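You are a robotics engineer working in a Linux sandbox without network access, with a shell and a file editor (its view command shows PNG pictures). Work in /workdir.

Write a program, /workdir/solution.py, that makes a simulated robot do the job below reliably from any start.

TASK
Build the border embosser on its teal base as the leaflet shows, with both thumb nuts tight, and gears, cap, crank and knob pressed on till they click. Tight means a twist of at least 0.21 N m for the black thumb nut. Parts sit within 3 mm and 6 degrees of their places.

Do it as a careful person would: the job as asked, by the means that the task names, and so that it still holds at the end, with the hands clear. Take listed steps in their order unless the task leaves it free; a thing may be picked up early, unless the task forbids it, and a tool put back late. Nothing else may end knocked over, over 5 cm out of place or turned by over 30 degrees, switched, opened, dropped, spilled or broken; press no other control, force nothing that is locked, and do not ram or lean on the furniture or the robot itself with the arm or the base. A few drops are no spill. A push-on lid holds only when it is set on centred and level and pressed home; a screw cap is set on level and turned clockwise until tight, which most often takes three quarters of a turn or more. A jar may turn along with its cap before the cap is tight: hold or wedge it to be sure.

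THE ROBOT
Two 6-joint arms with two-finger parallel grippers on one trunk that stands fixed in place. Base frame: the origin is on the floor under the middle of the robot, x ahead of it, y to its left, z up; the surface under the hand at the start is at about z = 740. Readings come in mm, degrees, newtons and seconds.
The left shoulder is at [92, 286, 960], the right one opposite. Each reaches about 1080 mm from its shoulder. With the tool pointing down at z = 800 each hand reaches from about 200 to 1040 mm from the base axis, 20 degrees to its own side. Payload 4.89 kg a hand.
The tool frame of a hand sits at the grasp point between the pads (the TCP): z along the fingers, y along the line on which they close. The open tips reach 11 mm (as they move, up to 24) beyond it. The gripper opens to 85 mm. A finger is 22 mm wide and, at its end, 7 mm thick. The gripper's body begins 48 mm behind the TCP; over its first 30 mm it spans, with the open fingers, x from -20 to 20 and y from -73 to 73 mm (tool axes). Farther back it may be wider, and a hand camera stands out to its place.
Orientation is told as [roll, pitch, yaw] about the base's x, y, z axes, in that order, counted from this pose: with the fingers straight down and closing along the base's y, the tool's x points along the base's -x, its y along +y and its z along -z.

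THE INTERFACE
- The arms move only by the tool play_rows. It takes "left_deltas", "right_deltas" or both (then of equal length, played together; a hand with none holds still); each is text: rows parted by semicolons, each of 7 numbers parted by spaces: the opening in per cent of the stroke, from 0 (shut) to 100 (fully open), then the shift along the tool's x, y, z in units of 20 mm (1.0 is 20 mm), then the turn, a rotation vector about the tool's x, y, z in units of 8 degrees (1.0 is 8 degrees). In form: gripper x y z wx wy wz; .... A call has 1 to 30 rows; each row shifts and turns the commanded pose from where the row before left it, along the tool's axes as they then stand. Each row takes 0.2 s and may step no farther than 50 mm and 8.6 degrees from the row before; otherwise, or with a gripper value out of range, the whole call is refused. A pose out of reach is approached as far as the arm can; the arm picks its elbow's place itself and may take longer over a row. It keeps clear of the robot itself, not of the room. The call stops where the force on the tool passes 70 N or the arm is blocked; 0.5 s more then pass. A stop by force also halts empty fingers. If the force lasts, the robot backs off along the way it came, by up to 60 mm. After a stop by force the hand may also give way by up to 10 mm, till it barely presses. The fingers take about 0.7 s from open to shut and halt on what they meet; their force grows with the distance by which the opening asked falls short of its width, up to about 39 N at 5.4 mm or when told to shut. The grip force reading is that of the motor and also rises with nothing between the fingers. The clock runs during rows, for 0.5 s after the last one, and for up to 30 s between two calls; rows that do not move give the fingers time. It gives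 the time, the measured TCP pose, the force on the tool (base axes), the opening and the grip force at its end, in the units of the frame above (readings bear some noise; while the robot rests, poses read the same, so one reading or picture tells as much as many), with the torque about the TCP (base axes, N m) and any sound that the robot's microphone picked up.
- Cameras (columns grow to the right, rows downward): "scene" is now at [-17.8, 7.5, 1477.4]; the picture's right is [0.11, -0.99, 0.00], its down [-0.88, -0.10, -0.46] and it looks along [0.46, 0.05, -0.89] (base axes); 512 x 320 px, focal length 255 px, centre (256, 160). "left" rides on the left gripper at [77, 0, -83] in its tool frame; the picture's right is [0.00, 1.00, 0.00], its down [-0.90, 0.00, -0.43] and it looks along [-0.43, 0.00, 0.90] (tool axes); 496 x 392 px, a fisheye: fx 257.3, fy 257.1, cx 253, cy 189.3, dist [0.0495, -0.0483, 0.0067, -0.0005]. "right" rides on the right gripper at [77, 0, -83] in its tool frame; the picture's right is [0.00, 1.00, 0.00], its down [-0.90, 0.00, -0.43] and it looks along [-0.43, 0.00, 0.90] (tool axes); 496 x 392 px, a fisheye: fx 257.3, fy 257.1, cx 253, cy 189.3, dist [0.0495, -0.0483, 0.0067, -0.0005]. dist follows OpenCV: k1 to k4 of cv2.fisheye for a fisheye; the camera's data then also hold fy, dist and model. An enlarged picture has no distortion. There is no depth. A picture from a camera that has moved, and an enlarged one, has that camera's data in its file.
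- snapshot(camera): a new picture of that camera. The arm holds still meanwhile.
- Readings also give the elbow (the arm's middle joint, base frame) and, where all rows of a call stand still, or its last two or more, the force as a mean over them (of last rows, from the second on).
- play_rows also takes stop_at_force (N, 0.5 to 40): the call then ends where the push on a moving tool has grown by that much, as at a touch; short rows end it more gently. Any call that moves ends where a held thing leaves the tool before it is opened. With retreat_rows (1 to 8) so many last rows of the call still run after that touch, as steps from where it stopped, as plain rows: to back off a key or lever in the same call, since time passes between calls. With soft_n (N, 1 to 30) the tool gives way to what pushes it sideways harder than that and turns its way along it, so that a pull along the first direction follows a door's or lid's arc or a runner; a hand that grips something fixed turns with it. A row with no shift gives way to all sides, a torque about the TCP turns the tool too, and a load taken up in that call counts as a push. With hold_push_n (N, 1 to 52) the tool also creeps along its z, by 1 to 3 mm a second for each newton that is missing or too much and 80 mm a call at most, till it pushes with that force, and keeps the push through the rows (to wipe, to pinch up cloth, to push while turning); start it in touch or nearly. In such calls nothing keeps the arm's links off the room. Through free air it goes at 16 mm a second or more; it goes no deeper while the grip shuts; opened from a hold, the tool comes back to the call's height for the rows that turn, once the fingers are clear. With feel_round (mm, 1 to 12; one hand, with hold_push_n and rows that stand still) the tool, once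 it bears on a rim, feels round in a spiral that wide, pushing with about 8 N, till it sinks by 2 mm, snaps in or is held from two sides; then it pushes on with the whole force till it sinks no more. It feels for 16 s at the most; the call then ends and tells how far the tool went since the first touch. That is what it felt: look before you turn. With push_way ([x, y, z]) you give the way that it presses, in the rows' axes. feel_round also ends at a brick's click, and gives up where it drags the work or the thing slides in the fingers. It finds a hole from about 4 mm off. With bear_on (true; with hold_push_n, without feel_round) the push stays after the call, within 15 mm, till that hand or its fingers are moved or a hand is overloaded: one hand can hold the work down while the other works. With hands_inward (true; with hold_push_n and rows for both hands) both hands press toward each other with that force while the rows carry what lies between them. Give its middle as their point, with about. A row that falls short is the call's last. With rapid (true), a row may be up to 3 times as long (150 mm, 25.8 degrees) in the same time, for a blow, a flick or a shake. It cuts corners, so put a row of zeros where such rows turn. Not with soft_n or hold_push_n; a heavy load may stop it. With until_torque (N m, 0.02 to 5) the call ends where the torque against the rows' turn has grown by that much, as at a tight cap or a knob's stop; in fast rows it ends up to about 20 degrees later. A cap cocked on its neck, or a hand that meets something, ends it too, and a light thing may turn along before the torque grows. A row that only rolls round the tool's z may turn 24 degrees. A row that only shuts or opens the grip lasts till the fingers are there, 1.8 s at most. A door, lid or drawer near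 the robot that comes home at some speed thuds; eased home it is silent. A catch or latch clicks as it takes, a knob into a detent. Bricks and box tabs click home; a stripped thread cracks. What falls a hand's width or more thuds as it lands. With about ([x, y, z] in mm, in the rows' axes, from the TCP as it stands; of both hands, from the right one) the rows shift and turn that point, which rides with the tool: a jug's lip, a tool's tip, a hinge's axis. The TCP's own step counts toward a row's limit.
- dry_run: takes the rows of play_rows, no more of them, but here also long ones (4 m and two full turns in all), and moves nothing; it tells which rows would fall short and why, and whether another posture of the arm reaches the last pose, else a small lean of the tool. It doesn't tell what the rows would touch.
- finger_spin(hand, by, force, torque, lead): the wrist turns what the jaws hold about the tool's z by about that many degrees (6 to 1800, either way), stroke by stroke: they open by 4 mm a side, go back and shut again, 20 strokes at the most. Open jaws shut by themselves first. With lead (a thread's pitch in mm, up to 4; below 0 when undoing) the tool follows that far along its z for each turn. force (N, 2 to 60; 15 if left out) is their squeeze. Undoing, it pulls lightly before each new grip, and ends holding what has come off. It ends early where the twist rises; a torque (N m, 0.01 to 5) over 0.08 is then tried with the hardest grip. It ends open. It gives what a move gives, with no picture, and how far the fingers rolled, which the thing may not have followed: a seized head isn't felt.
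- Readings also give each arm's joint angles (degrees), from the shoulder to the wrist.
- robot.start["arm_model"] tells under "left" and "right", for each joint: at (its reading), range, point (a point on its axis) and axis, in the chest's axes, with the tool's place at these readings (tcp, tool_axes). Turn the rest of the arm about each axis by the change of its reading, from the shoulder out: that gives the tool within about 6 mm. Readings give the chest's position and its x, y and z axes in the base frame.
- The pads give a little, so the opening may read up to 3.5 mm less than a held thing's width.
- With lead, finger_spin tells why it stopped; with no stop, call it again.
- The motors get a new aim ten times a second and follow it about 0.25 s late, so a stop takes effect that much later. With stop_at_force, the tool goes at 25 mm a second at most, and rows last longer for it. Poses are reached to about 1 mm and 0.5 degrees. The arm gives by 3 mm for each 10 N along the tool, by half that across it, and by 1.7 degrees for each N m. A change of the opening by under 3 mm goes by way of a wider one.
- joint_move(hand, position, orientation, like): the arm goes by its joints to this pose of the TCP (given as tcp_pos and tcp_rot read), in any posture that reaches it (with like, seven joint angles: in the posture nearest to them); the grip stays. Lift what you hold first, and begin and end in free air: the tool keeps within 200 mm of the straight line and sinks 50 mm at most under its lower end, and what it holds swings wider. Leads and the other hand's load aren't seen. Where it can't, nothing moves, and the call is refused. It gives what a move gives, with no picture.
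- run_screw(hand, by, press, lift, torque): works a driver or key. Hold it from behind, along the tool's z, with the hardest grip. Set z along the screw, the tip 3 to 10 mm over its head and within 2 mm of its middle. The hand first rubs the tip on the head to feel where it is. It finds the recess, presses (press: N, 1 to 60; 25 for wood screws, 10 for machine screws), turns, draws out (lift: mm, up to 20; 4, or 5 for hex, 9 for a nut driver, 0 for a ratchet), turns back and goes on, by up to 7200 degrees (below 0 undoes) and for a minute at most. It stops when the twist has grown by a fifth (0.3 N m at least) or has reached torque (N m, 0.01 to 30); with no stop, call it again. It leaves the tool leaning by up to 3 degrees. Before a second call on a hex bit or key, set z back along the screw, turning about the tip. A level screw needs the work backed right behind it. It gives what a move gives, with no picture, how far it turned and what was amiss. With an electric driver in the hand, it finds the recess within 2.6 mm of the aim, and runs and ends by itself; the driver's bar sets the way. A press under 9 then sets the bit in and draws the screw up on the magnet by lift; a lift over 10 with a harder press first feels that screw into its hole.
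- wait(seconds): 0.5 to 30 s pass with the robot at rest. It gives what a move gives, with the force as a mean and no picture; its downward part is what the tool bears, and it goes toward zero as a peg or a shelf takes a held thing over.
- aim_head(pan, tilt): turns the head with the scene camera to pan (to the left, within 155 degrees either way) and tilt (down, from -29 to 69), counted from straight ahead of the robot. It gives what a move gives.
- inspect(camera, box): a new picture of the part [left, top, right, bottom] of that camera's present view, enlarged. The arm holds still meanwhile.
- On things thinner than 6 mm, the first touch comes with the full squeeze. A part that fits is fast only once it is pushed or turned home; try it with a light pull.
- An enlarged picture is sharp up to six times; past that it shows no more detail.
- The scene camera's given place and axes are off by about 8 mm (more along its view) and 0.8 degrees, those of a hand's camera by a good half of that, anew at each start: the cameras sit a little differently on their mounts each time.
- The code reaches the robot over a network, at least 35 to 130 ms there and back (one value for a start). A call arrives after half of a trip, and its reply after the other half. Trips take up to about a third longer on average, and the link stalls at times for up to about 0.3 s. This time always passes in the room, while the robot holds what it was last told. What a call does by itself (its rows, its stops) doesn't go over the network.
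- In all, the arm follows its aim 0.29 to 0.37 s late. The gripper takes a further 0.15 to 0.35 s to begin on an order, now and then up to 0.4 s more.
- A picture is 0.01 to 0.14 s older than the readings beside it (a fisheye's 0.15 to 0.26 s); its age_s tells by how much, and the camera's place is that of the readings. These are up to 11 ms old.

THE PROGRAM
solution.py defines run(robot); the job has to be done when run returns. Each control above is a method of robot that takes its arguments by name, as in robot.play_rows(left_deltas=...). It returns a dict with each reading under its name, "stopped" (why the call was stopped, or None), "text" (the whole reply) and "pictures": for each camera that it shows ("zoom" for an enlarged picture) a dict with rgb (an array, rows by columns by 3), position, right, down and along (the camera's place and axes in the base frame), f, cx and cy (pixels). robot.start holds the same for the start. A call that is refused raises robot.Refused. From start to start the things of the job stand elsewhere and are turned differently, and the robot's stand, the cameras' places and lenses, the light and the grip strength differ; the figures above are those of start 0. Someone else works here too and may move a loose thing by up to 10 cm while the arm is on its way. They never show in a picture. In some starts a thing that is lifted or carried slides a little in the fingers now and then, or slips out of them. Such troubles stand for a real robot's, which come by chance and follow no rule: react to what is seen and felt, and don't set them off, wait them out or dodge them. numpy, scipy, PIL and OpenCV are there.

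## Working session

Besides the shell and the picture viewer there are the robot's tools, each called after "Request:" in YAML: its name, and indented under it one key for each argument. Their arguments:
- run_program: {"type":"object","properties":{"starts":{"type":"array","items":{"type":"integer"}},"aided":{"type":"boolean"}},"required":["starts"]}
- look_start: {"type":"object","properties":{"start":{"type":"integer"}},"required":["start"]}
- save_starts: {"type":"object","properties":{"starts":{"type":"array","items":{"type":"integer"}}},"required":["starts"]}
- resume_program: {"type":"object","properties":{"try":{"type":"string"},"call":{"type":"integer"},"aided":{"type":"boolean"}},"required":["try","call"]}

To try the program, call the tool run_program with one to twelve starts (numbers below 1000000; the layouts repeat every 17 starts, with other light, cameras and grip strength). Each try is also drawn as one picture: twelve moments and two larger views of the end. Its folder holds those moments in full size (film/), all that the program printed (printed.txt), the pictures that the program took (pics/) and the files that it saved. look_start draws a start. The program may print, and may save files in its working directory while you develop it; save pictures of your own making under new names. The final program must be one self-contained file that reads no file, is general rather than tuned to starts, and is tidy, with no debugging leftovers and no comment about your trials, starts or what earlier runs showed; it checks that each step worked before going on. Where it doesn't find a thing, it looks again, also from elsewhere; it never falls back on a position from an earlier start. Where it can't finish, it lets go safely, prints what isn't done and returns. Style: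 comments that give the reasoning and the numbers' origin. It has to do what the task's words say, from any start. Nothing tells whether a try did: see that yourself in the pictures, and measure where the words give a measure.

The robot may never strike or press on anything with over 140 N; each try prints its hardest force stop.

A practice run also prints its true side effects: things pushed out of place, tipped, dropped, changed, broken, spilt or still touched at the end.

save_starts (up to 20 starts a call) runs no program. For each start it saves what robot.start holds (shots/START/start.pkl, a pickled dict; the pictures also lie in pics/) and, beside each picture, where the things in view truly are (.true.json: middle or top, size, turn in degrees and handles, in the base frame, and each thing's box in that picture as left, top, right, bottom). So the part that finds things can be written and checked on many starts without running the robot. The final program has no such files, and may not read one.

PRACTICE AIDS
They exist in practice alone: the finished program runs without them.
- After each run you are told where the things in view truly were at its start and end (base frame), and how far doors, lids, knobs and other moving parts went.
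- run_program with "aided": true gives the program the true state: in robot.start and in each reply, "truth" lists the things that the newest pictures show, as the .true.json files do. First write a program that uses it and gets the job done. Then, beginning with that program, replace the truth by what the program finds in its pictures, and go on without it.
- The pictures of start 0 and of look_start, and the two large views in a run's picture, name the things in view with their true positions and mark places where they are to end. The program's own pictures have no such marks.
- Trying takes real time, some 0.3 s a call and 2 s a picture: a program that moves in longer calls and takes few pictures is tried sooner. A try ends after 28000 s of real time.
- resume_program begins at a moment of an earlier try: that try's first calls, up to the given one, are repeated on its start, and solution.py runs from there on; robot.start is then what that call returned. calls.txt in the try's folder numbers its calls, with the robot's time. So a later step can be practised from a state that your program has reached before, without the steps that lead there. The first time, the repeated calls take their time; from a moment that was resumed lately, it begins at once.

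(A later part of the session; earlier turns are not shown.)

View /workdir/runs/044_start194/film.png

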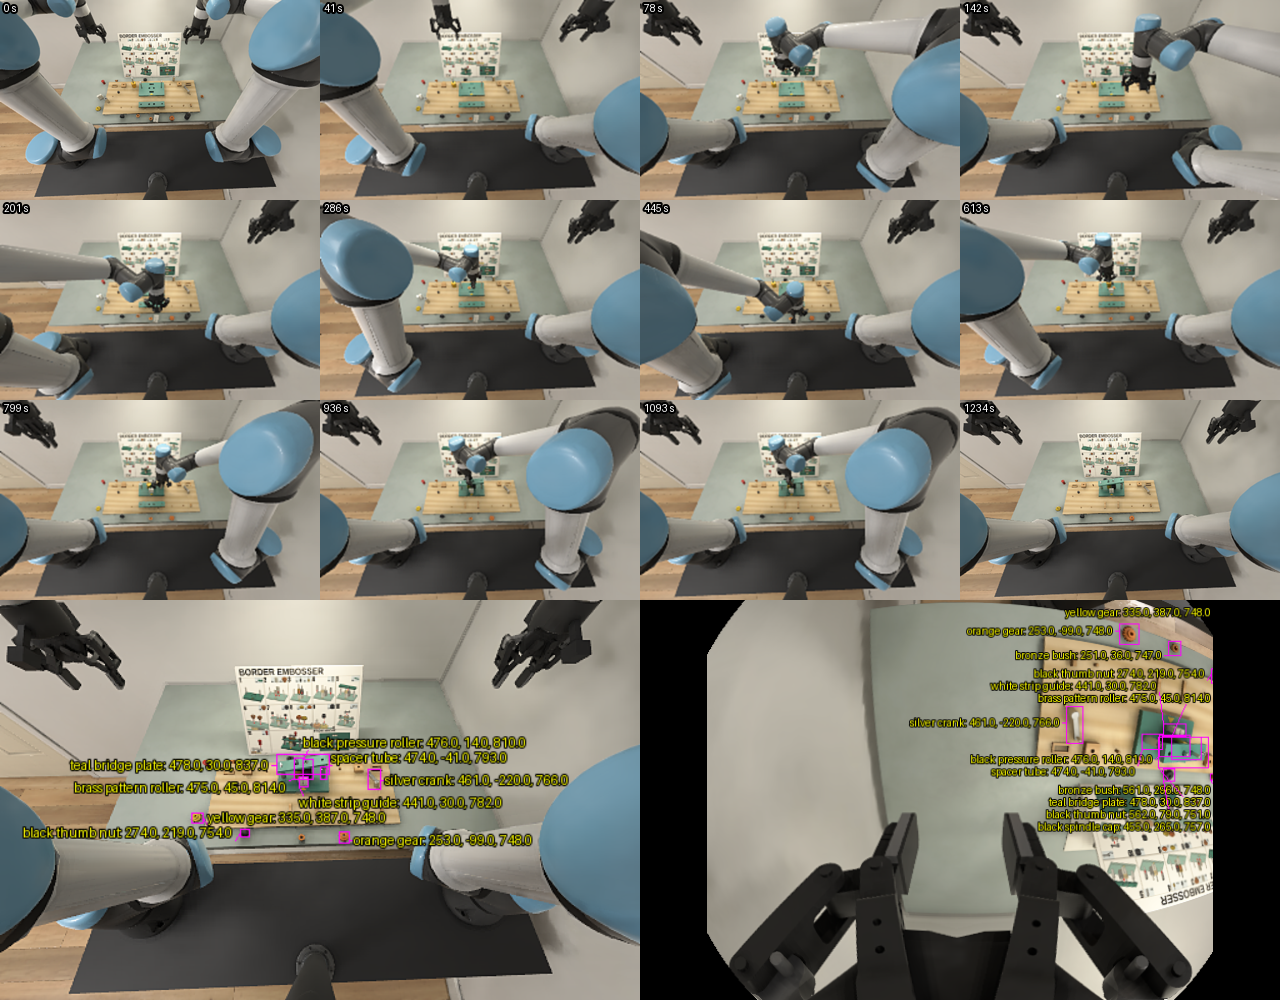

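View /workdir/tmp/ends.png

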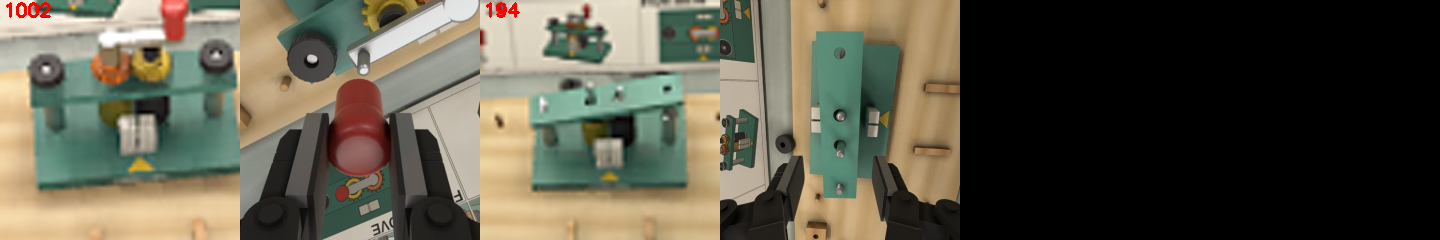

